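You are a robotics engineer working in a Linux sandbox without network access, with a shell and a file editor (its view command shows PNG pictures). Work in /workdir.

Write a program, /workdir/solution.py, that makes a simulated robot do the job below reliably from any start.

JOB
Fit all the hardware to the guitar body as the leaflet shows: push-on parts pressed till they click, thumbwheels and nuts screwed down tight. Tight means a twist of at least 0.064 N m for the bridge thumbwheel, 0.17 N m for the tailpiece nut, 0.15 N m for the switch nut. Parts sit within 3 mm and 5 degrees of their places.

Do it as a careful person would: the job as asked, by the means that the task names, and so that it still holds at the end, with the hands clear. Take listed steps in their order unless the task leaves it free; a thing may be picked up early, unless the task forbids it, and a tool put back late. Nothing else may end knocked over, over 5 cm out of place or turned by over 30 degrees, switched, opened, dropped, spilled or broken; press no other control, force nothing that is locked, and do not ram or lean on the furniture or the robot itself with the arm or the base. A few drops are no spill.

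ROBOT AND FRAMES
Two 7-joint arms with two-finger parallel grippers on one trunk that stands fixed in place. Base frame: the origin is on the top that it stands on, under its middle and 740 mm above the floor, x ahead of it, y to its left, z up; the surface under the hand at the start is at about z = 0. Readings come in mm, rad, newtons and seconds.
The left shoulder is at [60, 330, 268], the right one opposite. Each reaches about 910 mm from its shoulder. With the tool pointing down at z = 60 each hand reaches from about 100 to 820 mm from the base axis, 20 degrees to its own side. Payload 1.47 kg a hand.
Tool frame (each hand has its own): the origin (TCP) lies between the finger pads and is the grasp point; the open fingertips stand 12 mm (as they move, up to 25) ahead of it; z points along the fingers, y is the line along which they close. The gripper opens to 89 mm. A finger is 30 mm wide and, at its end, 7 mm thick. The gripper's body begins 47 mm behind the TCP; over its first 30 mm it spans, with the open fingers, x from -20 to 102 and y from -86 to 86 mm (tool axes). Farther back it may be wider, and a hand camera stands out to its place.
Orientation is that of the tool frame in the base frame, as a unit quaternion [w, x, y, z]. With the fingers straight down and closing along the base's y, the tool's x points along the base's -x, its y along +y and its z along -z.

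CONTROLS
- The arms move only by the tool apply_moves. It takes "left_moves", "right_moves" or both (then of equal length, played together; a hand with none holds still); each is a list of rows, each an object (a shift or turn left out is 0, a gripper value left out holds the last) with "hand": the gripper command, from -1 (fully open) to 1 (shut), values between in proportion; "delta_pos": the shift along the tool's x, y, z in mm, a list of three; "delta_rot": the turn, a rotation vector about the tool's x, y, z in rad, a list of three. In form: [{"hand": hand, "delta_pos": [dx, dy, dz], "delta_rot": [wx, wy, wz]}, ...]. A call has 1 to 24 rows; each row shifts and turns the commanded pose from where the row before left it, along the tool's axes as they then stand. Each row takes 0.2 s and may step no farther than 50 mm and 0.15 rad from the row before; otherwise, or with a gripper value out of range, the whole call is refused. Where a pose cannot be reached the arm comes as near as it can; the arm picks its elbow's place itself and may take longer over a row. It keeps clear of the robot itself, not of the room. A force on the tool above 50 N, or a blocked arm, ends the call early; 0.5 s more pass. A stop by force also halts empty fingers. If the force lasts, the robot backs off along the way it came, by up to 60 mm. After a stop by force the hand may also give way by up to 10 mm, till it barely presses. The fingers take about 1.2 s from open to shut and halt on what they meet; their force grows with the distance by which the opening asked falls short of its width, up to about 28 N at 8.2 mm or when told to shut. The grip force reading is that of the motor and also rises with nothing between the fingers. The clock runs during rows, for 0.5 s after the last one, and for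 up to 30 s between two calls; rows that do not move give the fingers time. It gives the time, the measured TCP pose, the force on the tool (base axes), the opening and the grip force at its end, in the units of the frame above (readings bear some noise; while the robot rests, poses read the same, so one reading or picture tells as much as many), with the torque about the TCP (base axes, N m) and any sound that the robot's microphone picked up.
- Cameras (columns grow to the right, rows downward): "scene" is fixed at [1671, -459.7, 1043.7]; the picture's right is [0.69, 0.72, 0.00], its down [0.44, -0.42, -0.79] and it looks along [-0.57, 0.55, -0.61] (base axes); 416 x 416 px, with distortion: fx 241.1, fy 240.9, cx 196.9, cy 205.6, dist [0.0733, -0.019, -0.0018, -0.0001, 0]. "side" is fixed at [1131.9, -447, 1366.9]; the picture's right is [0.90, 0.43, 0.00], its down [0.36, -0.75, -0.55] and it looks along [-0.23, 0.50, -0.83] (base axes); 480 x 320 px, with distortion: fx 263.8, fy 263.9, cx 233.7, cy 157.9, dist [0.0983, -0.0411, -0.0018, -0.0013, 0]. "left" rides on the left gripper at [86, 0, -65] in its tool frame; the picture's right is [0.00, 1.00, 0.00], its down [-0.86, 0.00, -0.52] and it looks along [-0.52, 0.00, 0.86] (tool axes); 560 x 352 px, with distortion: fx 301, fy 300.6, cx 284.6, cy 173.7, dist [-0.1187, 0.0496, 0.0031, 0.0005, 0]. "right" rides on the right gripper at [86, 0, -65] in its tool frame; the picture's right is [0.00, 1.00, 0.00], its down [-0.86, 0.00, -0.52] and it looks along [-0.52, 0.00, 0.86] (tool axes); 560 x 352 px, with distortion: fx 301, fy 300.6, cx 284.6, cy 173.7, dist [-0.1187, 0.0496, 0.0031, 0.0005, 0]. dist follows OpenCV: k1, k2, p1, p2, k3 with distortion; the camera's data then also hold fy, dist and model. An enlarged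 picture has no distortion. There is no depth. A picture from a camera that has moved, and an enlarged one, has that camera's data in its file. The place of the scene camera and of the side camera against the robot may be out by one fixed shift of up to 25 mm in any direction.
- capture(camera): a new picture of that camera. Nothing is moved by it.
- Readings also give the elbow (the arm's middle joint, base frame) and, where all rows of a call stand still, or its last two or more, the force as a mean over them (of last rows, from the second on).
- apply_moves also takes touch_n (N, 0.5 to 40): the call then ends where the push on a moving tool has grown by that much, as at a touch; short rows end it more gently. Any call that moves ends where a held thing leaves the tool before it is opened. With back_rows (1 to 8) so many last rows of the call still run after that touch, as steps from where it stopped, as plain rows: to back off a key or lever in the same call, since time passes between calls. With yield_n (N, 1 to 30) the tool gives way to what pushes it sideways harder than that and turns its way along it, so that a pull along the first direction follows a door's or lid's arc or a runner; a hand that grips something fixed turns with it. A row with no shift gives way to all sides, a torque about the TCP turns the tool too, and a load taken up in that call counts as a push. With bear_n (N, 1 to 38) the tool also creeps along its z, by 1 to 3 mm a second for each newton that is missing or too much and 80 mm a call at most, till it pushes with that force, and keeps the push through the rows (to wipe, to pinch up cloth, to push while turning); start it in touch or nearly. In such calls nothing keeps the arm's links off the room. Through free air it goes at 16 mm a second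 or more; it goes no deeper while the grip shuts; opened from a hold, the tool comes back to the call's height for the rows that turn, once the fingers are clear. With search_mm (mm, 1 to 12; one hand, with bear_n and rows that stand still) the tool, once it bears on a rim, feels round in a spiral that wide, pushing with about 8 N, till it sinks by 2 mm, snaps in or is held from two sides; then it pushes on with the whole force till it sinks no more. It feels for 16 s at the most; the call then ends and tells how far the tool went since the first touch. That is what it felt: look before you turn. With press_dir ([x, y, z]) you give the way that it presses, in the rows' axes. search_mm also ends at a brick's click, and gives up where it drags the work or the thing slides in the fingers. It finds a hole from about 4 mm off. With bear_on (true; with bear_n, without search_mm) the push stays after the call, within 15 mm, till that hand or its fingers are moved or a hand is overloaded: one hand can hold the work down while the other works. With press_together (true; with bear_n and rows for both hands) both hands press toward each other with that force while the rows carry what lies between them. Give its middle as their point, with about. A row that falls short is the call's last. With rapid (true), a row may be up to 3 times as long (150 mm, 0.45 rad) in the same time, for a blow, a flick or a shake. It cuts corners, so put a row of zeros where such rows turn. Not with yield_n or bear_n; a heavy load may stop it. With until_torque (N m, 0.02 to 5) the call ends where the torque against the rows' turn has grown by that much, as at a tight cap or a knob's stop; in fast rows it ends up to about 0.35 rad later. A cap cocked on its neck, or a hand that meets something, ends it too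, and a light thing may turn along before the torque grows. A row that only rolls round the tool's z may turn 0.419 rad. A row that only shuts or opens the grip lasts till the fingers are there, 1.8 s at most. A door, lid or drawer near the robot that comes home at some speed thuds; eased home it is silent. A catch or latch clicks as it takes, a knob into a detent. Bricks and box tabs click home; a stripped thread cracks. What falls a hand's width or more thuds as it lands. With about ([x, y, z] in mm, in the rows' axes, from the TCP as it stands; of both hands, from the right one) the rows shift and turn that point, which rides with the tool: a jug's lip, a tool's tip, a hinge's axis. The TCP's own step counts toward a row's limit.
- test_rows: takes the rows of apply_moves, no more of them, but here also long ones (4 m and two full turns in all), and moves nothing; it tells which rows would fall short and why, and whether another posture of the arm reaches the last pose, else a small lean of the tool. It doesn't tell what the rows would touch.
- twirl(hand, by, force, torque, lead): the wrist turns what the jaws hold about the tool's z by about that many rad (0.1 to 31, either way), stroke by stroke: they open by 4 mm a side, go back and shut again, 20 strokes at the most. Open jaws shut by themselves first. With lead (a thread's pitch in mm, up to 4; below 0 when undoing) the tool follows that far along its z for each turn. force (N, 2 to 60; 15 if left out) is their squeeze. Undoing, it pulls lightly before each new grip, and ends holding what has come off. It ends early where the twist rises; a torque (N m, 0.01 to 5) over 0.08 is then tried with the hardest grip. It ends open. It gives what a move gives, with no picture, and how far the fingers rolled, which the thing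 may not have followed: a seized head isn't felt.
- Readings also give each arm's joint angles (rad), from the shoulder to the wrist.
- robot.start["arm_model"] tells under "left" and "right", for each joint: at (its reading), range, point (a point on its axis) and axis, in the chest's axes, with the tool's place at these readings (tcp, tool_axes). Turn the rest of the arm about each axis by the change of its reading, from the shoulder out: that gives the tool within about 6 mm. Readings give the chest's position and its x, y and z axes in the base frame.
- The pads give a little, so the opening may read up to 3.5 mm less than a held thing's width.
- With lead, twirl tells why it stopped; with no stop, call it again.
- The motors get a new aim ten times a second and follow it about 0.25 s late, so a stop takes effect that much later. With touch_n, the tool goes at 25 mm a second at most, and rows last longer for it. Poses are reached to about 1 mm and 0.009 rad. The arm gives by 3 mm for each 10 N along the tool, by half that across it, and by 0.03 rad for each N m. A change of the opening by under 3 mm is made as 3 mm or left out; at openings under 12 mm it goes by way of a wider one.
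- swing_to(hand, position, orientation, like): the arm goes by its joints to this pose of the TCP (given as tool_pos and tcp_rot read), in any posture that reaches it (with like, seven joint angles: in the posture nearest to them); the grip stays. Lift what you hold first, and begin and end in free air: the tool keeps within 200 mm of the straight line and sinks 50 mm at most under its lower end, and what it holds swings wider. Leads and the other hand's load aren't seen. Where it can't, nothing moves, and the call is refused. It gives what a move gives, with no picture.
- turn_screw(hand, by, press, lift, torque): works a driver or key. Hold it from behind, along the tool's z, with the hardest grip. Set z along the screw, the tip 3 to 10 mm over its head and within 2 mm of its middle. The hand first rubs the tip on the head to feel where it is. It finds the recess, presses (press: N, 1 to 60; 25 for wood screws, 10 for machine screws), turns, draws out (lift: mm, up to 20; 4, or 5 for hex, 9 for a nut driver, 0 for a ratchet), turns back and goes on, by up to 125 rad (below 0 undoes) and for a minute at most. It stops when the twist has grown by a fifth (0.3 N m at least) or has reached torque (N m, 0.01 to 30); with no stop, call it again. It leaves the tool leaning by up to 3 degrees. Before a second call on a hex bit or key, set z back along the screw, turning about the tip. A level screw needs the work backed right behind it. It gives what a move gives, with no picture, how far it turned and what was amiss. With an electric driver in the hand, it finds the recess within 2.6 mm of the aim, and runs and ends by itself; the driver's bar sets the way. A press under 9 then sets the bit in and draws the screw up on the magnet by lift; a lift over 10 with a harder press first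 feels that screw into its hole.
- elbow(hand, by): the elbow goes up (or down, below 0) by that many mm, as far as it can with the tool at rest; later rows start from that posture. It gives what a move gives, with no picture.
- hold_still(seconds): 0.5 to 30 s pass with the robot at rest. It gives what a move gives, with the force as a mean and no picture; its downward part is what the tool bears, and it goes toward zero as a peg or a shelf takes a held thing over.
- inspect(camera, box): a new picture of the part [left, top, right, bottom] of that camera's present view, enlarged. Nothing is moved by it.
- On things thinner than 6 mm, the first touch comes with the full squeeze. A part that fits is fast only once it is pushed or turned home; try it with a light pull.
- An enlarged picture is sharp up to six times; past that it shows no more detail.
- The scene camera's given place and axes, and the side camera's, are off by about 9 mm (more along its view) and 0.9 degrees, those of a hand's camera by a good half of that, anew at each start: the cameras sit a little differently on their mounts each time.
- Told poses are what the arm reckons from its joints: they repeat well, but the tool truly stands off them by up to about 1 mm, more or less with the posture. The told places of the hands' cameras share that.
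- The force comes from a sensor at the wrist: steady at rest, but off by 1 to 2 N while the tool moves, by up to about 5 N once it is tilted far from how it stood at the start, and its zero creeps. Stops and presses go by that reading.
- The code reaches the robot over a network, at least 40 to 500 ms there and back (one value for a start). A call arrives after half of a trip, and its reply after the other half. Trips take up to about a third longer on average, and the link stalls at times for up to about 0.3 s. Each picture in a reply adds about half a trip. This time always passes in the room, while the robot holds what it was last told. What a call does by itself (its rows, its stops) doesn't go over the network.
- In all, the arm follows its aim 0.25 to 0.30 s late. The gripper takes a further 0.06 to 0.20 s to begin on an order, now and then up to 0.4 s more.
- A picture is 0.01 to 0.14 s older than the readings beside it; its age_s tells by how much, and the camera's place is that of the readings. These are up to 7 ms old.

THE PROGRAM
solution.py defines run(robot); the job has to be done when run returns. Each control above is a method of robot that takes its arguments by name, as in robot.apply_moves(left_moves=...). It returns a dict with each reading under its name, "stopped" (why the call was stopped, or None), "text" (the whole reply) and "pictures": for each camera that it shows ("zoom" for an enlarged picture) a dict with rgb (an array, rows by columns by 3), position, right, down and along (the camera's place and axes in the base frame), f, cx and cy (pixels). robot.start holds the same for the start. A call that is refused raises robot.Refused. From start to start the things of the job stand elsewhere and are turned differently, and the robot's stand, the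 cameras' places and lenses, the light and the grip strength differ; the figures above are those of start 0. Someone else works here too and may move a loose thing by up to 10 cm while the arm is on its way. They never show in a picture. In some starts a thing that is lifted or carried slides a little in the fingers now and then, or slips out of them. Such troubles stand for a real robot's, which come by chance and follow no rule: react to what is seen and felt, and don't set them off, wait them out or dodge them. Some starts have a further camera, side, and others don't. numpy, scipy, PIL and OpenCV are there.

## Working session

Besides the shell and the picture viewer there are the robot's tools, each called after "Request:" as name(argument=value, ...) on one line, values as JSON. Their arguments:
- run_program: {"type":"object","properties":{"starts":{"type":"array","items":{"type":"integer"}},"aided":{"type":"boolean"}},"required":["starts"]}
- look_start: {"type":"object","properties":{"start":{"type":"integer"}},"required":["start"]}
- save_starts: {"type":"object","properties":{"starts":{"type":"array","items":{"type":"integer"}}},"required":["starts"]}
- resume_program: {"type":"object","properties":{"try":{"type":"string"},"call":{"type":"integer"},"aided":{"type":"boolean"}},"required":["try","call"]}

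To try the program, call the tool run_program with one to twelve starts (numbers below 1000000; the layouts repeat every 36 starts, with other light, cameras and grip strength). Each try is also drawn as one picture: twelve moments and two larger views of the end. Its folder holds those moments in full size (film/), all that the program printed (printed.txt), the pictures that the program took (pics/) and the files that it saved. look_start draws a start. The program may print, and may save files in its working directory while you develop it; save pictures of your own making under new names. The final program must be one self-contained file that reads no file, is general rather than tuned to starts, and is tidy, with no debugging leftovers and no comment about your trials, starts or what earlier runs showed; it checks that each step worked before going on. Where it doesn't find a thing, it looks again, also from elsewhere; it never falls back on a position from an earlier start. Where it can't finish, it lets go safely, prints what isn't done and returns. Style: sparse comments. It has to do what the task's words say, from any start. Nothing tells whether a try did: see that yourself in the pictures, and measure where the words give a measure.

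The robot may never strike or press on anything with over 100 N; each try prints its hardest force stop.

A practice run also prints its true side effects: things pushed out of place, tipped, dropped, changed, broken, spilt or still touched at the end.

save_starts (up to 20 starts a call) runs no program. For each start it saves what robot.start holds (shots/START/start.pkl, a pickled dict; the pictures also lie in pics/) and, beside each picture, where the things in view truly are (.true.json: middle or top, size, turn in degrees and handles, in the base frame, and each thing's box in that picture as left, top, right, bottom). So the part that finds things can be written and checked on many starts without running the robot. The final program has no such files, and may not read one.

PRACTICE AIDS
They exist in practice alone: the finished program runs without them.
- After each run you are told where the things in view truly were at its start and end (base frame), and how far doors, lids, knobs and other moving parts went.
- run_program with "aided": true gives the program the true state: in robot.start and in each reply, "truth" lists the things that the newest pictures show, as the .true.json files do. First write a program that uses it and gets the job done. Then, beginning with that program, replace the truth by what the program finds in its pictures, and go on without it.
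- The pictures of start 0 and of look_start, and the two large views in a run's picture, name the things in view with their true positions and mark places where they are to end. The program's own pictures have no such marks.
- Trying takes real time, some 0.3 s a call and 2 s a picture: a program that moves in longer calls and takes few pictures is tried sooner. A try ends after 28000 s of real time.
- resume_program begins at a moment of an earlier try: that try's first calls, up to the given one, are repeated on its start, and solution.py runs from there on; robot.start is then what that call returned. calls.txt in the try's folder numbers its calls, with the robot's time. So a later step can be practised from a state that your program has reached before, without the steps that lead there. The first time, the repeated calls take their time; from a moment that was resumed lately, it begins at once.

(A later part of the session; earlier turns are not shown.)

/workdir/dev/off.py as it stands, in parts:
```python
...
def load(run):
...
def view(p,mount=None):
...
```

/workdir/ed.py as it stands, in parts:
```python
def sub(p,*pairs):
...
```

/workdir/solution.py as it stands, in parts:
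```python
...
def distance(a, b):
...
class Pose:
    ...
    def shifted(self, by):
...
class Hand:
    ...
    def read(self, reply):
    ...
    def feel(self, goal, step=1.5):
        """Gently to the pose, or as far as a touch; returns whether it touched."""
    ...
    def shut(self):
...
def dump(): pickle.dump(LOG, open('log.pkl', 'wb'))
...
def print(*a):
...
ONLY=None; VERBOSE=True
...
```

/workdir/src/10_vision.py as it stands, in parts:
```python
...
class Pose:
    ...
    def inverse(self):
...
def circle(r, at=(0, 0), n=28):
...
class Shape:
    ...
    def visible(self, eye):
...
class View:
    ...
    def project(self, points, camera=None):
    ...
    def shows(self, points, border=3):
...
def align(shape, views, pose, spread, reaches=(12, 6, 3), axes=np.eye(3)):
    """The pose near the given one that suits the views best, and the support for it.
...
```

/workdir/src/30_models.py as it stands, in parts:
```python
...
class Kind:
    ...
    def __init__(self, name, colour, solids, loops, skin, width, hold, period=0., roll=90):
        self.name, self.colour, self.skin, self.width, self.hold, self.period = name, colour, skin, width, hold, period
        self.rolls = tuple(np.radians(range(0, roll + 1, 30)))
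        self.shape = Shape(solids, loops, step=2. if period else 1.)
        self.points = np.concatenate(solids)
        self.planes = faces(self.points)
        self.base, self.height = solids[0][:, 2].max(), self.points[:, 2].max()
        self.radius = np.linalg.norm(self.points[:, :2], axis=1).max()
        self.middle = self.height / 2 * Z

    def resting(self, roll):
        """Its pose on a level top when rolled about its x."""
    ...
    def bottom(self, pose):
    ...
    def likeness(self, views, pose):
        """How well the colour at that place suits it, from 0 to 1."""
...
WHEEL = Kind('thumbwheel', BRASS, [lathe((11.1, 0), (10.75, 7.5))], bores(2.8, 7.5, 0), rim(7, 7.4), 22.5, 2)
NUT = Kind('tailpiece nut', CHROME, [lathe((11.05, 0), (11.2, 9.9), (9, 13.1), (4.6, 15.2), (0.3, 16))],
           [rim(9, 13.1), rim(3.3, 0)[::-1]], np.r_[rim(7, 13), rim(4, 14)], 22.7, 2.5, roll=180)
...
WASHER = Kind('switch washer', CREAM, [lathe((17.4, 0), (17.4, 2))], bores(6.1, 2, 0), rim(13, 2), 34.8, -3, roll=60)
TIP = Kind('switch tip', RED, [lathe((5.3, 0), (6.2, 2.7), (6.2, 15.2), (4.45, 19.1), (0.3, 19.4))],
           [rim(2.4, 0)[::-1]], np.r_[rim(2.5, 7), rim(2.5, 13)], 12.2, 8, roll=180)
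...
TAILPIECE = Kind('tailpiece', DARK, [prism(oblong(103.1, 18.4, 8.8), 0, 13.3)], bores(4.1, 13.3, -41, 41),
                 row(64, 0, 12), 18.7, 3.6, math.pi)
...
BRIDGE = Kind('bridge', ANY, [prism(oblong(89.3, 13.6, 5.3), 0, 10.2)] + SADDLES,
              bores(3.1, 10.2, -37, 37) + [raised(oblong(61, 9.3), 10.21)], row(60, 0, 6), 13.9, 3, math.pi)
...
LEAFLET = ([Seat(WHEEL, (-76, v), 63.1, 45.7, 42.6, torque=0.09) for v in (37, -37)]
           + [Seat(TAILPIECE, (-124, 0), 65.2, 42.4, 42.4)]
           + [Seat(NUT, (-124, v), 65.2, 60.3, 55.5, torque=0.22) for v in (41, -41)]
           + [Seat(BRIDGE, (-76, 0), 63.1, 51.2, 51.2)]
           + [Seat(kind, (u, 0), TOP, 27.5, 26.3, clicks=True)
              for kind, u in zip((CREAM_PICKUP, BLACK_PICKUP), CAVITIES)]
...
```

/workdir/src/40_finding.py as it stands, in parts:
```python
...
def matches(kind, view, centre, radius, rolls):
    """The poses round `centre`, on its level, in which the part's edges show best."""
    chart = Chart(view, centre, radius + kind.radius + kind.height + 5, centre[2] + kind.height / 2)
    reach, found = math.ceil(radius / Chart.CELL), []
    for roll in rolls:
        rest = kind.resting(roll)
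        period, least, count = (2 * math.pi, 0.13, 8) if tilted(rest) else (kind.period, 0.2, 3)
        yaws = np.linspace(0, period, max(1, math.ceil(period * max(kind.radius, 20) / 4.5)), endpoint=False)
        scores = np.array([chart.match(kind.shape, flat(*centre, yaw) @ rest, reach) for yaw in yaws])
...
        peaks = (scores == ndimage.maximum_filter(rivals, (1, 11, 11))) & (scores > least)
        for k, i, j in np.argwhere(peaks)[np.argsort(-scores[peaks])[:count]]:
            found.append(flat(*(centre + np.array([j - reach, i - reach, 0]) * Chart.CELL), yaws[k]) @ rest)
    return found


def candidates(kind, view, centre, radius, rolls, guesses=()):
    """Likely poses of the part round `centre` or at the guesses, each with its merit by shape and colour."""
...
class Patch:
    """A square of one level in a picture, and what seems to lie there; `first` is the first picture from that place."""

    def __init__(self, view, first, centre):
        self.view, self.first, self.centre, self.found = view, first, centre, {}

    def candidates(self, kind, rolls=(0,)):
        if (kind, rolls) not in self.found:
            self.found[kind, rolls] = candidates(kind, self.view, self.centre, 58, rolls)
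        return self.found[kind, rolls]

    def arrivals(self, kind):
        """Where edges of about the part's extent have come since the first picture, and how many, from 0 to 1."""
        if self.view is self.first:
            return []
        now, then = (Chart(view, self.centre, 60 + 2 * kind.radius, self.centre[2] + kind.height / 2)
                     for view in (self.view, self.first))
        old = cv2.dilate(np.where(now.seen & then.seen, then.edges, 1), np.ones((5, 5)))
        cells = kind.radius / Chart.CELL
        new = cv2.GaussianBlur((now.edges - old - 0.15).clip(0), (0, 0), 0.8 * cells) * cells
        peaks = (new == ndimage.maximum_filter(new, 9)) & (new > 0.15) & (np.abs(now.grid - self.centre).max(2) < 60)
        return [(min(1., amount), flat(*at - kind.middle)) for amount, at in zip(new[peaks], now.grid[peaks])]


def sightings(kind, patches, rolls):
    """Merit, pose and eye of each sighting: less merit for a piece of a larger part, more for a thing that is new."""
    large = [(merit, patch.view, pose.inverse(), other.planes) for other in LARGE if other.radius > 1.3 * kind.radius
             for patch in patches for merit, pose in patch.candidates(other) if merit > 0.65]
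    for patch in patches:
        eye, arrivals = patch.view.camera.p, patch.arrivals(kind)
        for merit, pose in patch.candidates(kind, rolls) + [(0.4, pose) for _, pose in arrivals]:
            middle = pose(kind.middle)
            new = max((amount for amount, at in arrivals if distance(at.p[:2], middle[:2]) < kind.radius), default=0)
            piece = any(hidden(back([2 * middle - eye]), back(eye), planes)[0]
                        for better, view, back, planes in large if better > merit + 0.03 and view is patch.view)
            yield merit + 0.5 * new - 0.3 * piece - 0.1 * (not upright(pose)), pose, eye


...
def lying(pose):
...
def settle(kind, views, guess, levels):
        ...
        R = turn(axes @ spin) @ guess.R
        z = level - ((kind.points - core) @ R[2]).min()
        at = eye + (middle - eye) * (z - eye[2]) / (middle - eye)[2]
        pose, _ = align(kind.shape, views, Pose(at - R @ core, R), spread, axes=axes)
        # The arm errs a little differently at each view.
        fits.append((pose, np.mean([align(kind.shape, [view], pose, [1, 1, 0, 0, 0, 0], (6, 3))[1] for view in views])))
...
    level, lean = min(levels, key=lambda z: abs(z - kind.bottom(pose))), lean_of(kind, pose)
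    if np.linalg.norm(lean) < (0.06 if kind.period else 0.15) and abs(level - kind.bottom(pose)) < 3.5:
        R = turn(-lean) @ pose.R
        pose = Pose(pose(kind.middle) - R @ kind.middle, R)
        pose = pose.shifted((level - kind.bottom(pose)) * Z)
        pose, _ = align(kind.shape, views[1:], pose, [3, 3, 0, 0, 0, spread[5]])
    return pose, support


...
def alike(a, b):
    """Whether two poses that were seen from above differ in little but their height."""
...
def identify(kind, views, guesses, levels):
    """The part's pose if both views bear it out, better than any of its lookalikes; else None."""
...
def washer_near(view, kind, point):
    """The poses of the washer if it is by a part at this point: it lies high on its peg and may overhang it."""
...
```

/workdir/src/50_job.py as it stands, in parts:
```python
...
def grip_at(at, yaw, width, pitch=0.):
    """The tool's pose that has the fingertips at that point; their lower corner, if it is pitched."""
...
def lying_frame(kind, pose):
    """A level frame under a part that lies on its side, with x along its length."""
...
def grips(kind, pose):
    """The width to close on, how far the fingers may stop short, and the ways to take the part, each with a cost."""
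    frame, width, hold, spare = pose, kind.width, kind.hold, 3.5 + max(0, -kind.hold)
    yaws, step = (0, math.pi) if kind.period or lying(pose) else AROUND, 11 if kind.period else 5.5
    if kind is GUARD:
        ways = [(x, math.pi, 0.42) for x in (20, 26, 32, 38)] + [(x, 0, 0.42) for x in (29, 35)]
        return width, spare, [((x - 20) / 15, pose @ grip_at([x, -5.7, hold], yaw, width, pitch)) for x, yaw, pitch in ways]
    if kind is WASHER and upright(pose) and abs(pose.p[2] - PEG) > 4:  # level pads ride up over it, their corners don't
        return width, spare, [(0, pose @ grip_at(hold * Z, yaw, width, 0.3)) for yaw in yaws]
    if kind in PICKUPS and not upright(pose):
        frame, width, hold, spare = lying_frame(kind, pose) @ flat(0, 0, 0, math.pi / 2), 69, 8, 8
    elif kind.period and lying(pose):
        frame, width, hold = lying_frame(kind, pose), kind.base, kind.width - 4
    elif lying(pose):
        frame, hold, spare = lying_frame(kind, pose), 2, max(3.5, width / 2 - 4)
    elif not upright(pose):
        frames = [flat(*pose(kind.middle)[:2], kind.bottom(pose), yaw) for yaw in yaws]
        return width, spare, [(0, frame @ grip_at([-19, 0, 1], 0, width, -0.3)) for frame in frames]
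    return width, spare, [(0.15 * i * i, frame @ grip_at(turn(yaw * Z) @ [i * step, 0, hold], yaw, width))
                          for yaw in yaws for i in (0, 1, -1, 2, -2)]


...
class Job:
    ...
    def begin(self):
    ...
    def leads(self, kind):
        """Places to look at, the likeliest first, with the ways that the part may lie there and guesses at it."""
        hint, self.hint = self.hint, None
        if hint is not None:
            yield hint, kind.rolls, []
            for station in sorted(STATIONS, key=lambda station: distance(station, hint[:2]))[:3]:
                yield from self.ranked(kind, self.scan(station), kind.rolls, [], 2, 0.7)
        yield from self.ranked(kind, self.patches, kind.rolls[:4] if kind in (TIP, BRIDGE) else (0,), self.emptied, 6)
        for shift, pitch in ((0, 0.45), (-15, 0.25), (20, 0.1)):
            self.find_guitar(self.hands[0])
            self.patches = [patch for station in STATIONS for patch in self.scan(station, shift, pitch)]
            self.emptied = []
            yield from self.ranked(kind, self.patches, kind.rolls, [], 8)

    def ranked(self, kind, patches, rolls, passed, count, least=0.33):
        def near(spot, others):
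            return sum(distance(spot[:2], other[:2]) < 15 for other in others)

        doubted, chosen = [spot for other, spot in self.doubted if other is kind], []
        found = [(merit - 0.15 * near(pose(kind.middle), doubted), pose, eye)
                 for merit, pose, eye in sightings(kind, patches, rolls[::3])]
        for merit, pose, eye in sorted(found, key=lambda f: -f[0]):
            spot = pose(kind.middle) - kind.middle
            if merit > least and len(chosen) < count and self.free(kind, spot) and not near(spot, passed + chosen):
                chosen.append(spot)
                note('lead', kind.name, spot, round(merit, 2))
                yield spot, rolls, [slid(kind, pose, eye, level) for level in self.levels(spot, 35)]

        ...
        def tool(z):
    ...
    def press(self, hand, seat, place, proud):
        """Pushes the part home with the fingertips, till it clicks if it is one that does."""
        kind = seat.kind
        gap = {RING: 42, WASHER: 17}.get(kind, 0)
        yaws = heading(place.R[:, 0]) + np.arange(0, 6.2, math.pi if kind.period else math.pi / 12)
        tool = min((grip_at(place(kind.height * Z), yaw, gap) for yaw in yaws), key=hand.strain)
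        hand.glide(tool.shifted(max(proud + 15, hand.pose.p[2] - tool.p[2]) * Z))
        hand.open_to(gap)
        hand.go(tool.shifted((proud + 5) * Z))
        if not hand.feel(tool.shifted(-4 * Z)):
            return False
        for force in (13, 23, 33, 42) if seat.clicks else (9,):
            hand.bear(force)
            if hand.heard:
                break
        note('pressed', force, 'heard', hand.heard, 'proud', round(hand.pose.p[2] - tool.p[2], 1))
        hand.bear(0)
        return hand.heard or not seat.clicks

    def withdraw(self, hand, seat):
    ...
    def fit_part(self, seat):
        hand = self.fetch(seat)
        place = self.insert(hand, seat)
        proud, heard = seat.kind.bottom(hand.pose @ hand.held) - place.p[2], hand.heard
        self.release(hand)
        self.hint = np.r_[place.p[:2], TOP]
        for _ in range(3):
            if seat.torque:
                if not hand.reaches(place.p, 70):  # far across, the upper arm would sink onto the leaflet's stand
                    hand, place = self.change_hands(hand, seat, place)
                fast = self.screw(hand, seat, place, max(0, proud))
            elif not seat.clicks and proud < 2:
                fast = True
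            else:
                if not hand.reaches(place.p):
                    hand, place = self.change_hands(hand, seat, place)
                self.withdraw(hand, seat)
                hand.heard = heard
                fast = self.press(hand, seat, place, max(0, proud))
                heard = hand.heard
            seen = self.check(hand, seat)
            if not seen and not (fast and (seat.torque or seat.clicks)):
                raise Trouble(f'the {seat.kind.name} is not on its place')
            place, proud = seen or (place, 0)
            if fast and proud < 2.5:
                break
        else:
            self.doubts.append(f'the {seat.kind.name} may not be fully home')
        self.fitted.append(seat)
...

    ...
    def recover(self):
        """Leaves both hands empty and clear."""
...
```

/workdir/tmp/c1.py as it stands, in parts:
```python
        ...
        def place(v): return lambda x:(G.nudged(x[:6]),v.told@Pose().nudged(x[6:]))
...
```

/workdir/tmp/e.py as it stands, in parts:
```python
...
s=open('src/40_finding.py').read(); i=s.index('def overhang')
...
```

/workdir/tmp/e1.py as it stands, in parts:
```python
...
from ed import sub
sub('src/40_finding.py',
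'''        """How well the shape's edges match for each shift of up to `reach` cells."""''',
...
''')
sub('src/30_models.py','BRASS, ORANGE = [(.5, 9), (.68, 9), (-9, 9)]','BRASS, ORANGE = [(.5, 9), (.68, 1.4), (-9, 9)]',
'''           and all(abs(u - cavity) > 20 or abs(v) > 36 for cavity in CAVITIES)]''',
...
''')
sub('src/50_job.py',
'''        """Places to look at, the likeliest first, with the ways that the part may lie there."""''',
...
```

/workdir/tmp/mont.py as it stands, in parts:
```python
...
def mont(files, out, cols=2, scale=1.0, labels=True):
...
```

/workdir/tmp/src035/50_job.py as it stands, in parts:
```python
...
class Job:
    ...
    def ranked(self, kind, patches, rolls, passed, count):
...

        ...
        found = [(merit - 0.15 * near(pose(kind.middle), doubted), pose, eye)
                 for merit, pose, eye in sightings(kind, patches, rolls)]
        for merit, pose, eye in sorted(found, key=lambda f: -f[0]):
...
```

```bash
cd /workdir && python3 - <<'E'
from ed import sub
sub('src/30_models.py', "self.rolls = tuple(np.radians(range(0, roll + 1, 30)))", "self.rolls = range(0, roll + 1, 30)")
sub('src/40_finding.py', "rest = kind.resting(roll)", "rest = kind.resting(math.radians(roll))",
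'''    if np.linalg.norm(lean) < (0.06 if kind.period else 0.15) and abs(level - kind.bottom(pose)) < 3.5:
''','''    doubt = 0.06 if kind.period else 0.3 if lying(pose) else 0.15
    if np.linalg.norm(lean) < doubt and abs(level - kind.bottom(pose)) < 3.5:
''',
"for merit, pose in patch.candidates(kind, rolls) + [(0.4, pose) for _, pose in arrivals]:",
"for merit, pose in patch.candidates(kind, square) + [(0.4, pose) for _, pose in arrivals]:",
'''    for patch in patches:
        eye, arrivals''', '''    square = tuple(roll for roll in rolls if roll % 90 == 0)
    for patch in patches:
        eye, arrivals''',
'''    """A square of one level in a picture, and what seems to lie there; `first` is the first picture from that place."""''',
'''    """A square of one level in a picture, and what seems to lie there; `first` is the first picture from there."""''')
sub('src/50_job.py', "in sightings(kind, patches, rolls[::3])]", "in sightings(kind, patches, rolls)]",
"kind.rolls[:4] if kind in (TIP, BRIDGE)", "(0, 90) if kind in (TIP, BRIDGE)",
'''        ways = [(x, math.pi, 0.42) for x in (20, 26, 32, 38)] + [(x, 0, 0.42) for x in (29, 35)]
        return width, spare, [((x - 20) / 15, pose @ grip_at([x, -5.7, hold], yaw, width, pitch)) for x, yaw, pitch in ways]
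''','''        ways = [(x, math.pi) for x in (20, 26, 32, 38)] + [(x, 0) for x in (35, 41)]
        return width, spare, [((x - 20) / 15, pose @ grip_at([x, -5.7, hold], yaw, width, 0.42)) for x, yaw in ways]
''',
'''    elif kind.period and lying(pose):
        frame, width, hold = lying_frame(kind, pose), kind.base, kind.width - 4
    elif lying(pose):
''','''    elif kind in (TAILPIECE, BRIDGE) and lying(pose):
        frame, width, hold = lying_frame(kind, pose), kind.base, kind.width - 4
    elif not kind.period and lying(pose):
''',
'''        """Pushes the part home with the fingertips, till it clicks if it is one that does."""''',
'''        """Pushes the part home with the fingertips; gives whether it clicked, if it is to, and how proud it feels."""''',
'''        if not hand.feel(tool.shifted(-4 * Z)):
            return False
''','''        if not hand.feel(tool.shifted(-4 * Z)):
            return False, math.inf
''',
'''        return hand.heard or not seat.clicks
''','''        return hand.heard or not seat.clicks, hand.pose.p[2] - tool.p[2]
''',
'''        for _ in range(3):
            if seat.torque:
''','''        for _ in range(3):
            felt = math.inf
            if seat.torque:
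''',
"fast = self.press(hand, seat, place, max(0, proud))", "fast, felt = self.press(hand, seat, place, max(0, proud))",
"if fast and proud < 2.5:", "if fast and min(proud, felt + 1) < 2.5:")
E
cat > dev/drop.py <<'E'

import itertools, random
FUSE = [None]
_rows = Hand.rows
def _drop_rows(s, rows, **o):
    if s.load and FUSE[0] is not None and not o and all('delta_rot' in r for r in rows):
        k = FUSE[0]
        if k < len(rows):
            rows = [dict(r) for r in rows[:k + 3]]
            rows[k]['hand'] = float(np.clip(1 - (s.width + 12) / 44.5, -1, 1))
            FUSE[0] = None
            _rows(s, rows); s.shut()
            note('DROPPED', s.load.name, s.pose.p)
            return 'forced drop'
        FUSE[0] = k - len(rows)
    return _rows(s, rows, **o)
Hand.rows = _drop_rows
_Job4 = Job
class Job(_Job4):
    armed = False
    def carry(s, hand, goal):
        if s.armed:
            s.armed = False
            n = 3 + math.ceil(distance(hand.pose.p[:2], goal.p[:2]) / 39)
            FUSE[0] = s.rng.randrange(max(1, int(n * LATE)), n - 1) if n > 4 else 1
        try: _Job4.carry(s, hand, goal)
        finally: FUSE[0] = None
    def leads(s, kind):
        return itertools.islice(_Job4.leads(s, kind), 13)
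    def work(s, seats):
        s.rng = random.Random(int(s.robot.start['pictures']['scene']['rgb'].sum()))
        s.begin(); out = []
        for seat in [seats[i] for i in ONLY] if ONLY else seats:
            note('==', seat.kind.name, seat.pose.p)
            s.armed, n0, res = True, s.robot.n, 'FAIL'
            for attempt in range(7):
                try:
                    s.fit_part(seat); res = 'ok'; break
                except Trouble as t:
                    note('trouble', t); s.recover()
                except Lost as t:
                    note('lost', t); res = 'LOST'; s.recover(); break
            s.hint = None
            note('RESULT', seat.kind.name, res, attempt, n0, s.robot.n - n0); dump()
            if res != 'ok': out.append(f'{seat.kind.name} {res} #{n0}')
        builtins.print(out, s.doubts)
        s.fitted, s.doubts = list(LEAFLET), []
E
./mk.sh && awk 'length>120' solution.py; cat > tmp/t7.py <<'E'
exec(open('/workdir/dev/off.py').read())
note=lambda *a: print(*a)
def ex(run,a,b,kind,spot,levels,rolls=None):
    L={p['n']:p for p in load(run)}; A,B=view(L[a]),view(L[b]); spot=np.array(spot,float)
    t=time.time()
    over=[(w,WASHER.planes,1.) for w in washer_near(A,kind,spot)]; A.covers+=over; B.covers+=over
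    rated=candidates(kind,A,spot,25,rolls or kind.rolls)
    print([(round(m,2),p(kind.middle).round(),round(math.degrees(math.acos(np.clip(p.R[2,2],-1,1))))) for m,p in rated[:5]], round(time.time()-t,1))
    g=[]
    for m,p in rated:
        if m>max(.3,rated[0][0]-.25) and not any(alike(p,q) for q in g): g.append(p)
    here=[q for q in g if distance(q(kind.middle)[:2],g[0](kind.middle)[:2])<10]
    p=identify(kind,[A,B],here[:6],levels); print(len(here), round(time.time()-t,1)); return p,A,B
if __name__=='__main__':
    ex('035_start188',402,406,NUT,[429.5,160.85,2.4],(0,8,18,26,42,50))
    ex('035_start171',117,121,WHEEL,[539.5,216,8],(0,8,18))
    ex('035_start171',230,237,WHEEL,[418.8,239,17],(0,8,18))
    ex('035_start188',263,267,NUT,[441,-74,42],(26,42,50))
    ex('034_start160',415,419,WHEEL,[532,131,33],(26,42,50))
E
export OMP_NUM_THREADS=1; python3 tmp/t7.py
```

```text
[(0.71, array([434., 162.,  12.]), 137), (0.69, array([433., 162.,  12.]), 138), (0.6, array([436., 151.,   3.]), 139), (0.57, array([435., 156.,  -8.]), 180), (0.56, array([435., 158.,  11.]), 137)] 0.2
identify tailpiece nut 0.49 [0.38 0.46 0.47 0.26 0.33] [433.53 161.54   7.07] tilt 2.41
5 1.2
[(0.76, array([540., 217.,  13.]), 12), (0.76, array([539., 216.,  13.]), 0), (0.7, array([539., 216.,  16.]), 14), (0.43, array([540., 217.,  13.]), 51), (0.42, array([541., 218.,  17.]), 45)] 0.1
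identify thumbwheel 0.52 [0.23 0.19 0.41 0.57 0.16] [539.04 218.47  11.75] tilt 0.0
3 0.4
[(0.66, array([401., 253.,  41.]), 91), (0.66, array([422., 232.,  43.]), 92), (0.63, array([416., 241.,  17.]), 84), (0.6, array([402., 254.,  27.]), 92), (0.56, array([417., 241.,  19.]), 95)] 0.1
identify thumbwheel 0.59 [0.35 0.27 0.29 0.21 0.33] [399.8  253.9   29.08] tilt 1.57
3 0.5
[(0.87, array([441., -74.,  50.]), 0), (0.74, array([441., -74.,  50.]), 180), (0.73, array([441., -74.,  45.]), 172), (0.68, array([440., -76.,  35.]), 130), (0.67, array([440., -72.,  38.]), 127)] 0.2
identify tailpiece nut 0.82 [0.58 0.49 0.36 0.36 0.51] [440.53 -74.07  50.  ] tilt 0.0
10 0.7
[(0.88, array([531., 133.,  45.]), 89), (0.79, array([530., 133.,  45.]), 90), (0.62, array([540., 134.,  40.]), 93), (0.6, array([548., 137.,  41.]), 91), (0.55, array([540., 134.,  39.]), 88)] 0.1
identify thumbwheel 0.68 [0.43 0.39 0.3  0.4  0.39] [530.3  133.21  37.09] tilt 1.57
2 0.4
```

```bash
cd /workdir && cat dev/viz.py; cat > tmp/t8.py <<'E'
exec(open('/workdir/tmp/t7.py').read().split("if __name__")[0])
ims=[]
def show(v,kind,pose):
    im=(255*(v.rgb[:,:,::-1]/255).clip(0,1)**.7).astype(np.uint8).copy()
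    P=pose(kind.shape.P[kind.shape.visible(pose.inverse()(v.camera.p))]); ok=v.shows(P)
    for (u,w),o in zip(v.project(P),ok): cv2.circle(im,(int(u),int(w)),1,(0,0,255) if o else (255,0,0),-1)
    ims.append(cv2.resize(im,(560,352)))
for a in (('035_start188',402,406,NUT,[429.5,160.85,2.4],(0,8,18,26,42,50)),('035_start171',117,121,WHEEL,[539.5,216,8],(0,8,18))):
    got=[]; _s=settle
    def settle(k,v,g,l):
        r=_s(k,v,g,l)
        if k is a[3]: got.append(r); print('  ',g(k.middle).round(1),r[0](k.middle).round(1),round(math.degrees(math.acos(np.clip(r[0].R[2,2],-1,1)))),round(r[1],2),[round(align(k.shape,[x],r[0],[1,1,0,0,0,0],(6,3))[1],2) for x in v], round(k.likeness(v,r[0]),2))
        return r
    p,A,B=ex(*a); settle=_s
    p=max(got,key=lambda r:r[1])[0]; show(A,a[3],p); show(B,a[3],p)
mont(ims,'/workdir/tmp/a.png',2,1.0)
E
python3 tmp/t8.py
```

```text
import sys, pickle, cv2, numpy as np, math
sys.path[:0]=['/workdir/tmp','/workdir/dev']
from mont import mont
np.set_printoptions(precision=2,suppress=True,linewidth=200)
def draw(view,shape,pose,im=None,up=1,col=(0,255,0),gamma=1):
    if im is None:
        im=(255*(view.rgb[:,:,::-1]/255).clip(0,1)**gamma).astype(np.uint8)
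        im=cv2.resize(im,None,fx=up,fy=up,interpolation=cv2.INTER_CUBIC) if up!=1 else im.copy()
    idx=shape.visible(pose.inverse()(view.camera.p)); P=pose(shape.P[idx]); P=P[view.shows(P)]
    for u in view.project(P):
        u=(u+.5)*up-.5
        x,y=int(round(u[0])),int(round(u[1])); im[max(y,0):y+1,max(x,0):x+1]=col
        if up>1: im[max(y,0):y+2,max(x,0):x+2]=col
    return im
[(0.71, array([434., 162.,  12.]), 137), (0.69, array([433., 162.,  12.]), 138), (0.6, array([436., 151.,   3.]), 139), (0.57, array([435., 156.,  -8.]), 180), (0.56, array([435., 158.,  11.]), 137)] 0.2
   [433.5 161.6  11.7] [433.5 161.5   7.1] 138 0.49 [0.71, 0.28] 1.0
   [435.1 155.8  -8. ] [436.1 155.6   8. ] 180 0.37 [0.39, 0.3] 1.0
   [434.8 158.1  11.3] [434.4 158.4   7.6] 146 0.44 [0.56, 0.32] 1.0
   [436.1 159.9  12. ] [436.  160.    8.9] 133 0.41 [0.5, 0.33] 1.0
   [432.  159.7  17.4] [434.9 160.2  24.7] 112 0.39 [0.48, 0.29] 1.0
identify tailpiece nut 0.49 [0.38 0.46 0.47 0.26 0.33] [433.53 161.54   7.07] tilt 2.41
5 1.2
[(0.76, array([540., 217.,  13.]), 12), (0.76, array([539., 216.,  13.]), 0), (0.7, array([539., 216.,  16.]), 14), (0.43, array([540., 217.,  13.]), 51), (0.42, array([541., 218.,  17.]), 45)] 0.1
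   [539.8 216.7  13.1] [539.  218.5  11.8] 0 0.6 [0.39, 0.63] 1.0
   [539.1 216.3  13.2] [539.  218.5  11.8] 0 0.59 [0.39, 0.64] 1.0
   [538.6 215.7  15.7] [539.  218.5  11.8] 0 0.59 [0.39, 0.63] 1.0
identify thumbwheel 0.52 [0.23 0.19 0.41 0.57 0.16] [539.04 218.47  11.75] tilt 0.0
3 0.4
```

View /workdir/tmp/a.png

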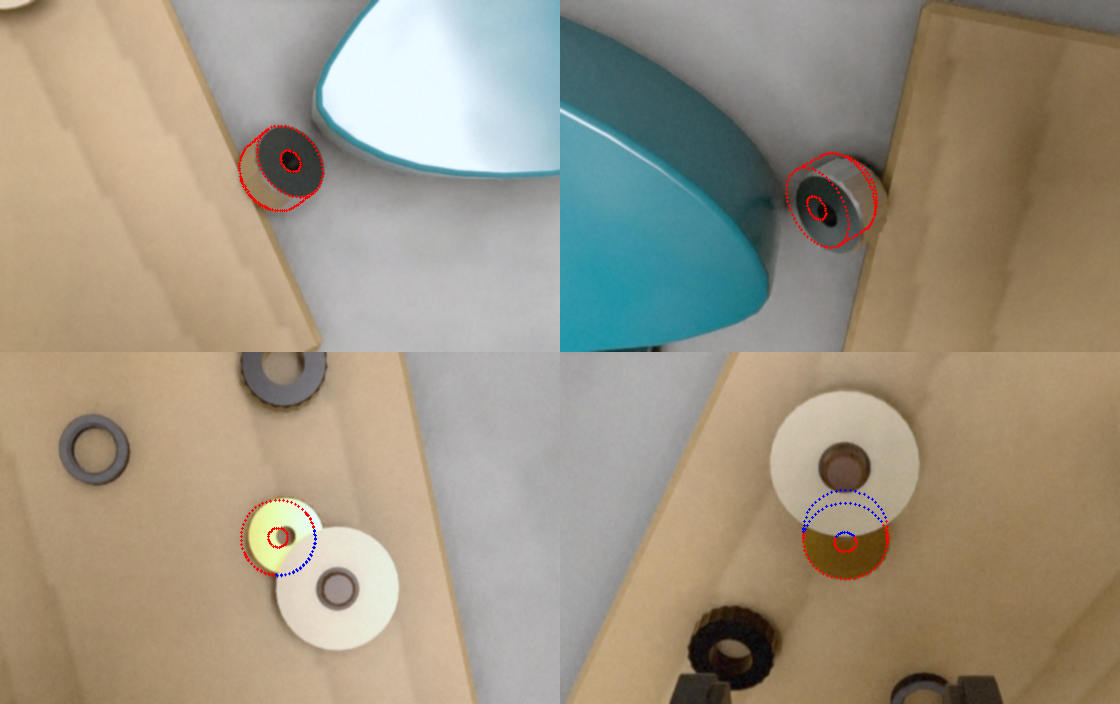

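```bash
cd /workdir; ls; wc -l src/*.py; cat src/40_finding.py
```

```text
__pycache__
dev
ed.py
log.sh
mk.sh
nt.sh
pic.py
pics
runs
shots
show.py
solution.py
src
start0
tmp
  281 src/10_vision.py
  233 src/20_hand.py
  156 src/30_models.py
  259 src/40_finding.py
  620 src/50_job.py
   13 src/90_run.py
 1562 total


# ---------------------------------------------------------------- finding things

PEG = 18
BENCH_LEVELS = (0, 8, PEG)  # the table, the boards and their pegs
GUITAR_LEVELS = (26, TOP, 50)  # the cavities' floors, the top and the parts on it


def rough_guitar(views):
    """Where the guitar's outline best encloses what is blue-green in the views."""
    cell, votes, best = 4., [], (-1.,)
    x, y = np.meshgrid(np.arange(200, 860, cell), np.arange(-500, 500, cell))
    grid = np.dstack([x, y, np.full_like(x, TOP)])
    for view in views:
        seen = view.shows(grid.reshape(-1, 3)).reshape(x.shape)
        r, g, b = np.moveaxis(view.colours(grid) + 10, -1, 0)
        teal = np.log((g + b) / r)
        low, high = np.percentile(teal[seen], [30, 97])
        votes.append(seen * np.clip(4 * (teal - low) / (high - low) - 1.5, -1, 1))
    votes = np.mean(votes, 0).astype(np.float32)
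    for yaw in np.arange(0, 2 * math.pi, 0.05):
        outline = flat(0, 0, 0, yaw)(raised(BODY, 0))[:, :2] / cell + 60
        mask = cv2.fillPoly(np.zeros((121, 121), np.float32), [outline.round().astype(np.int32)], 1)
        score = cv2.filter2D(votes, -1, 2 * mask - cv2.dilate(mask, np.ones((13, 13))), borderType=cv2.BORDER_CONSTANT)
        best = max(best, (score.max(), x.flat[score.argmax()], y.flat[score.argmax()], 0., yaw))
    return flat(*best[1:])


def calibrate(hand, centre):
    """Finds how the camera truly sits on the hand, from the guitar seen all round and from the fingers.

    Returns the guitar's pose, or None if the pictures don't show it."""
    def mount(x):
        pose = Pose().nudged(x)
        return Pose(pose.p, pose.R * [1, 1, 1 - x[6] / 100])

    views, ends, outward = [], [], hand.azimuth(centre) + math.pi
    hand.white = np.ones(3)
    for spin, pitch, away in ((-2.4, 0, 300), (-1.2, 0, 270), (0, 0.45, 340), (2.4, 0.15, 280), (1.2, 0.3, 240)):
        hand.travel(hand.facing(centre, down(outward + spin, pitch), away))
        views.append(hand.look())
    guess = rough_guitar(views)
    sights = [(v, GUITAR, lambda x, v=v, i=i: (guess.nudged(x[:6] + x[13 + 6 * i:19 + 6 * i]), v.told @ mount(x[6:])))
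              for i, v in enumerate(views)]
    spread = [15, 15, 0, 0, 0, 5] + [8, 8, 8, 1.5, 1.5, 1.5]
    x, support = fit(sights, np.zeros(43), spread + [0] * 31, (24, 16, 10, 6, 3))
    if support.mean() < 0.6:
        return None
    hand.mount = mount(x[6:])
    hand.travel(hand.eased(Pose(guess([0, -35, 220]), down(outward, 0.3))))
    for width in (20, 45, 89):
        hand.open_to(width)
        shape = finger_ends(hand.width)
        view = hand.zoom(hand.pose(shape.P))
        ends.append((view, shape, lambda x, v=view, tool=hand.pose: (tool, v.told @ mount(x[6:]))))
        view.covers = []
    x, _ = fit(sights + ends, x, spread + [1] + [0.5, 0.5, 0.5, 0.1, 0.1, 0.1] * 5, (16, 10, 5, 3, 3))
    hand.mount, guitar = mount(x[6:]), guess.nudged(x[:6])
    beside = guitar(raised(BODY[np.abs(BODY[:, 0]) < 130] * [1, 1.25], 0))
    grey = np.concatenate([v.colours(beside[v.shows(beside)]) for v in views if v.shows(beside).any()]) + 1
    hand.white = np.median(grey / grey.mean(1, keepdims=True), 0)
    return guitar


class Chart:
    """A picture laid out on one level, with its edges sorted into eight directions."""

    CELL = 1.25

    def __init__(self, view, centre, half, z):
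        self.view, self.z = view, z
        n = math.ceil(half / self.CELL)
        steps = np.arange(-n, n + 1) * self.CELL
        self.corner = np.array(centre[:2]) + steps[0]
        self.grid = np.stack([*np.meshgrid(steps + centre[0], steps + centre[1]), np.full((len(steps),) * 2, z)], -1)
        self.seen = view.shows(self.grid.reshape(-1, 3)).reshape(self.grid.shape[:2])
        smooth = cv2.GaussianBlur(view.rgb, (0, 0), max(0.3, 0.4 * view.scale(np.r_[centre[:2], z])))
        rgb = view.pixels(view.project(self.grid), smooth)
        light = np.sqrt(rgb.mean(2) / 100 + 0.25)
        gx, gy = cv2.Sobel(rgb, -1, 1, 0) / 4, cv2.Sobel(rgb, -1, 0, 1) / 4
        xx, yy, xy = (gx * gx).sum(2), (gy * gy).sum(2), (gx * gy).sum(2)
        self.edges = (xx + yy) / (xx + yy + (20 * light) ** 2) * self.seen
        across = np.arctan2(2 * xy, xx - yy) / 2
        self.layers = np.array([cv2.GaussianBlur(self.edges * (np.cos(across - k * math.pi / 8) ** 8 - 0.27) / 0.73,
                                                 (0, 0), 0.8) for k in range(8)], np.float32)

    def cast(self, points):
        """The cells in which these points appear."""
        eye = self.view.camera.p
        level = eye + (points - eye) * (self.z - eye[2]) / (points[..., 2:] - eye[2])
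        return (level[..., :2] - self.corner) / self.CELL

    def match(self, shape, pose, reach):
        """How well the shape's edges match, lengthwise and crosswise, for each shift of up to `reach` cells."""
        index = shape.visible(pose.inverse()(self.view.camera.p))
        weight = np.cumsum(shape.weight[index])
        index = index[np.searchsorted(weight, (np.arange(64) + 0.5) / 64 * weight[-1])]
        at = self.cast(pose(shape.P[index]))
        dx, dy = (self.cast(pose(shape.P[index] + 0.1 * shape.T[index])) - at).T
        layer = np.round(np.arctan2(dx, -dy) / math.pi * 8).astype(int) % 8
        windows = np.lib.stride_tricks.sliding_window_view(self.layers, (2 * reach + 1,) * 2, (1, 2))
        j, i = (at.round().astype(int) - reach).clip(0, windows.shape[1] - 1).T
        tangents = unit(np.c_[dx, dy])
        shares = (np.linalg.eigh(tangents.T @ tangents)[1].T @ tangents.T) ** 2
        shares /= shares.sum(1, keepdims=True)
        return np.sqrt(np.tensordot(shares.astype(np.float32), windows[layer, i, j], 1).clip(0).prod(0))


def matches(kind, view, centre, radius, rolls):
    """The poses round `centre`, on its level, in which the part's edges show best."""
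    chart = Chart(view, centre, radius + kind.radius + kind.height + 5, centre[2] + kind.height / 2)
    reach, found = math.ceil(radius / Chart.CELL), []
    for roll in rolls:
        rest = kind.resting(math.radians(roll))
        period, least, count = (2 * math.pi, 0.13, 8) if tilted(rest) else (kind.period, 0.2, 3)
        yaws = np.linspace(0, period, max(1, math.ceil(period * max(kind.radius, 20) / 4.5)), endpoint=False)
        scores = np.array([chart.match(kind.shape, flat(*centre, yaw) @ rest, reach) for yaw in yaws])
        rivals = ndimage.maximum_filter1d(scores, 9, axis=0, mode='wrap') if tilted(rest) else scores.max(0)[None]
        peaks = (scores == ndimage.maximum_filter(rivals, (1, 11, 11))) & (scores > least)
        for k, i, j in np.argwhere(peaks)[np.argsort(-scores[peaks])[:count]]:
            found.append(flat(*(centre + np.array([j - reach, i - reach, 0]) * Chart.CELL), yaws[k]) @ rest)
    return found


def candidates(kind, view, centre, radius, rolls, guesses=()):
    """Likely poses of the part round `centre` or at the guesses, each with its merit by shape and colour."""
    found, guesses = [], [align(kind.shape, [view], guess, [3, 3, 0, 0, 0, 0], (24, 12))[0] for guess in guesses]
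    for pose in matches(kind, view, centre, radius, rolls) + guesses:
        spread = [3, 3, 5, 8 * tilted(pose), 0, 5 * (tilted(pose) or kind.period > 0)]
        pose, support = align(kind.shape, [view], pose, spread, (6, 4, 3), turn(heading(pose.R[:, 0]) * Z))
        support *= math.sqrt(view.share(kind.shape, pose))
        found.append((support * (0.3 + 0.7 * kind.likeness([view], pose)), pose))
    return sorted(found, key=lambda f: -f[0])


class Patch:
    """A square of one level in a picture, and what seems to lie there; `first` is the first picture from there."""

    def __init__(self, view, first, centre):
        self.view, self.first, self.centre, self.found = view, first, centre, {}

    def candidates(self, kind, rolls=(0,)):
        if (kind, rolls) not in self.found:
            self.found[kind, rolls] = candidates(kind, self.view, self.centre, 58, rolls)
        return self.found[kind, rolls]

    def arrivals(self, kind):
        """Where edges of about the part's extent have come since the first picture, and how many, from 0 to 1."""
        if self.view is self.first:
            return []
        now, then = (Chart(view, self.centre, 60 + 2 * kind.radius, self.centre[2] + kind.height / 2)
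                     for view in (self.view, self.first))
        old = cv2.dilate(np.where(now.seen & then.seen, then.edges, 1), np.ones((5, 5)))
        cells = kind.radius / Chart.CELL
        new = cv2.GaussianBlur((now.edges - old - 0.15).clip(0), (0, 0), 0.8 * cells) * cells
        peaks = (new == ndimage.maximum_filter(new, 9)) & (new > 0.15) & (np.abs(now.grid - self.centre).max(2) < 60)
        return [(min(1., amount), flat(*at - kind.middle)) for amount, at in zip(new[peaks], now.grid[peaks])]


def sightings(kind, patches, rolls):
    """Merit, pose and eye of each sighting: less merit for a piece of a larger part, more for a thing that is new."""
    large = [(merit, patch.view, pose.inverse(), other.planes) for other in LARGE if other.radius > 1.3 * kind.radius
             for patch in patches for merit, pose in patch.candidates(other) if merit > 0.65]
    square = tuple(roll for roll in rolls if roll % 90 == 0)
    for patch in patches:
        eye, arrivals = patch.view.camera.p, patch.arrivals(kind)
        for merit, pose in patch.candidates(kind, square) + [(0.4, pose) for _, pose in arrivals]:
            middle = pose(kind.middle)
            new = max((amount for amount, at in arrivals if distance(at.p[:2], middle[:2]) < kind.radius), default=0)
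            piece = any(hidden(back([2 * middle - eye]), back(eye), planes)[0]
                        for better, view, back, planes in large if better > merit + 0.03 and view is patch.view)
            yield merit + 0.5 * new - 0.3 * piece - 0.1 * (not upright(pose)), pose, eye


def slid(kind, pose, eye, level):
    """The pose, moved along the line of sight till the part rests on that level."""
    ray = pose(kind.middle) - eye
    return pose.shifted(ray * (level - kind.bottom(pose)) / ray[2])


def upright(pose):
    return pose.R[2, 2] > 0.8


def lying(pose):
    return abs(pose.R[2, 2]) < 0.8


def tilted(pose):
    return abs(pose.R[2, 2]) < 0.99


def settle(kind, views, guess, levels):
    """The best fit in two views, for a guess from the first, whatever the part lies or leans on."""
    core = kind.base / 2 * Z
    eye, middle, axes = views[0].camera.p, guess(core), turn(heading(guess.R[:, 0]) * Z)
    starts, spread = [(level, np.zeros(3)) for level in levels], [3, 3, 2, 0, 0, 0]
    if kind.period:
        broad = kind.width > 30
        leans = [0.06 * i * Y for i in range(1, 6)] + [0.18 * X] * broad
        starts += [(levels[0], way * lean) for way in (1, -1) for lean in leans]
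        spread[3:] = 6 * (broad or tilted(guess)), 6, 6
    elif guess.R[2, 2] < 0.99:
        spread[3:] = 12, 12, 15
    if lying(guess):
        starts += [(level, math.pi * Z) for level in levels]
    fits = []
    for level, spin in starts:
        R = turn(axes @ spin) @ guess.R
        z = level - ((kind.points - core) @ R[2]).min()
        at = eye + (middle - eye) * (z - eye[2]) / (middle - eye)[2]
        pose, _ = align(kind.shape, views, Pose(at - R @ core, R), spread, axes=axes)
        # The arm errs a little differently at each view.
        fits.append((pose, np.mean([align(kind.shape, [view], pose, [1, 1, 0, 0, 0, 0], (6, 3))[1] for view in views])))
    pose, support = max(fits, key=lambda f: f[1] - 0.03 * (np.linalg.norm(lean_of(kind, f[0])) > 0.06))
    level, lean = min(levels, key=lambda z: abs(z - kind.bottom(pose))), lean_of(kind, pose)
    doubt = 0.06 if kind.period else 0.3 if lying(pose) else 0.15
    if np.linalg.norm(lean) < doubt and abs(level - kind.bottom(pose)) < 3.5:
        R = turn(-lean) @ pose.R
        pose = Pose(pose(kind.middle) - R @ kind.middle, R)
        pose = pose.shifted((level - kind.bottom(pose)) * Z)
        pose, _ = align(kind.shape, views[1:], pose, [3, 3, 0, 0, 0, spread[5]])
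    return pose, support


def lean_of(kind, pose):
    """The turn by which a part is off resting squarely on its foot, its side or its head."""
    up = pose.R[2]
    return np.cross(Z, pose.R @ unit(up * (Z if abs(up[2]) > 0.7 else Y if kind.period else X + Y)))


def alike(a, b):
    """Whether two poses that were seen from above differ in little but their height."""
    return apart(Pose(a.p * [1, 1, 0], a.R), Pose(b.p * [1, 1, 0], b.R)) < 15


def lookalikes(kind):
    return [other for group in LOOKALIKES if kind in group for other in group if other is not kind]


def identify(kind, views, guesses, levels):
    """The part's pose if both views bear it out, better than any of its lookalikes; else None."""
    def merit(kind, guess):
        pose, support = settle(kind, views, guess, levels)
        support *= math.sqrt(max(view.share(kind.shape, pose) for view in views))
        return support * (0.55 + 0.45 * kind.likeness(views, pose)), pose

    own, pose = max((merit(kind, guess) for guess in guesses), key=lambda f: f[0] + 0.05 * (f[1].R[2, 2] > 0.99))
    others = [merit(k, flat(*pose(kind.middle) - k.middle, heading(pose.R[:, 0])))[0] for k in lookalikes(kind)]
    note('identify', kind.name, round(own, 2), np.round(others, 2), pose(kind.middle), 'tilt', round(math.acos(np.clip(pose.R[2, 2], -1, 1)), 2))
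    faint = kind is NUT and upright(pose)  # its sides mirror what it stands on
    return pose if own > max([0.52 if faint else 0.62] + others) else None


def washer_near(view, kind, point):
    """The poses of the washer if it is by a part at this point: it lies high on its peg and may overhang it."""
    found = candidates(WASHER, view, np.r_[point[:2], PEG], kind.radius + 22, (0,))
    return [Pose([*washer.p[:2], PEG]) for merit, washer in found[:1] if merit > 0.7 and kind is not WASHER]
```

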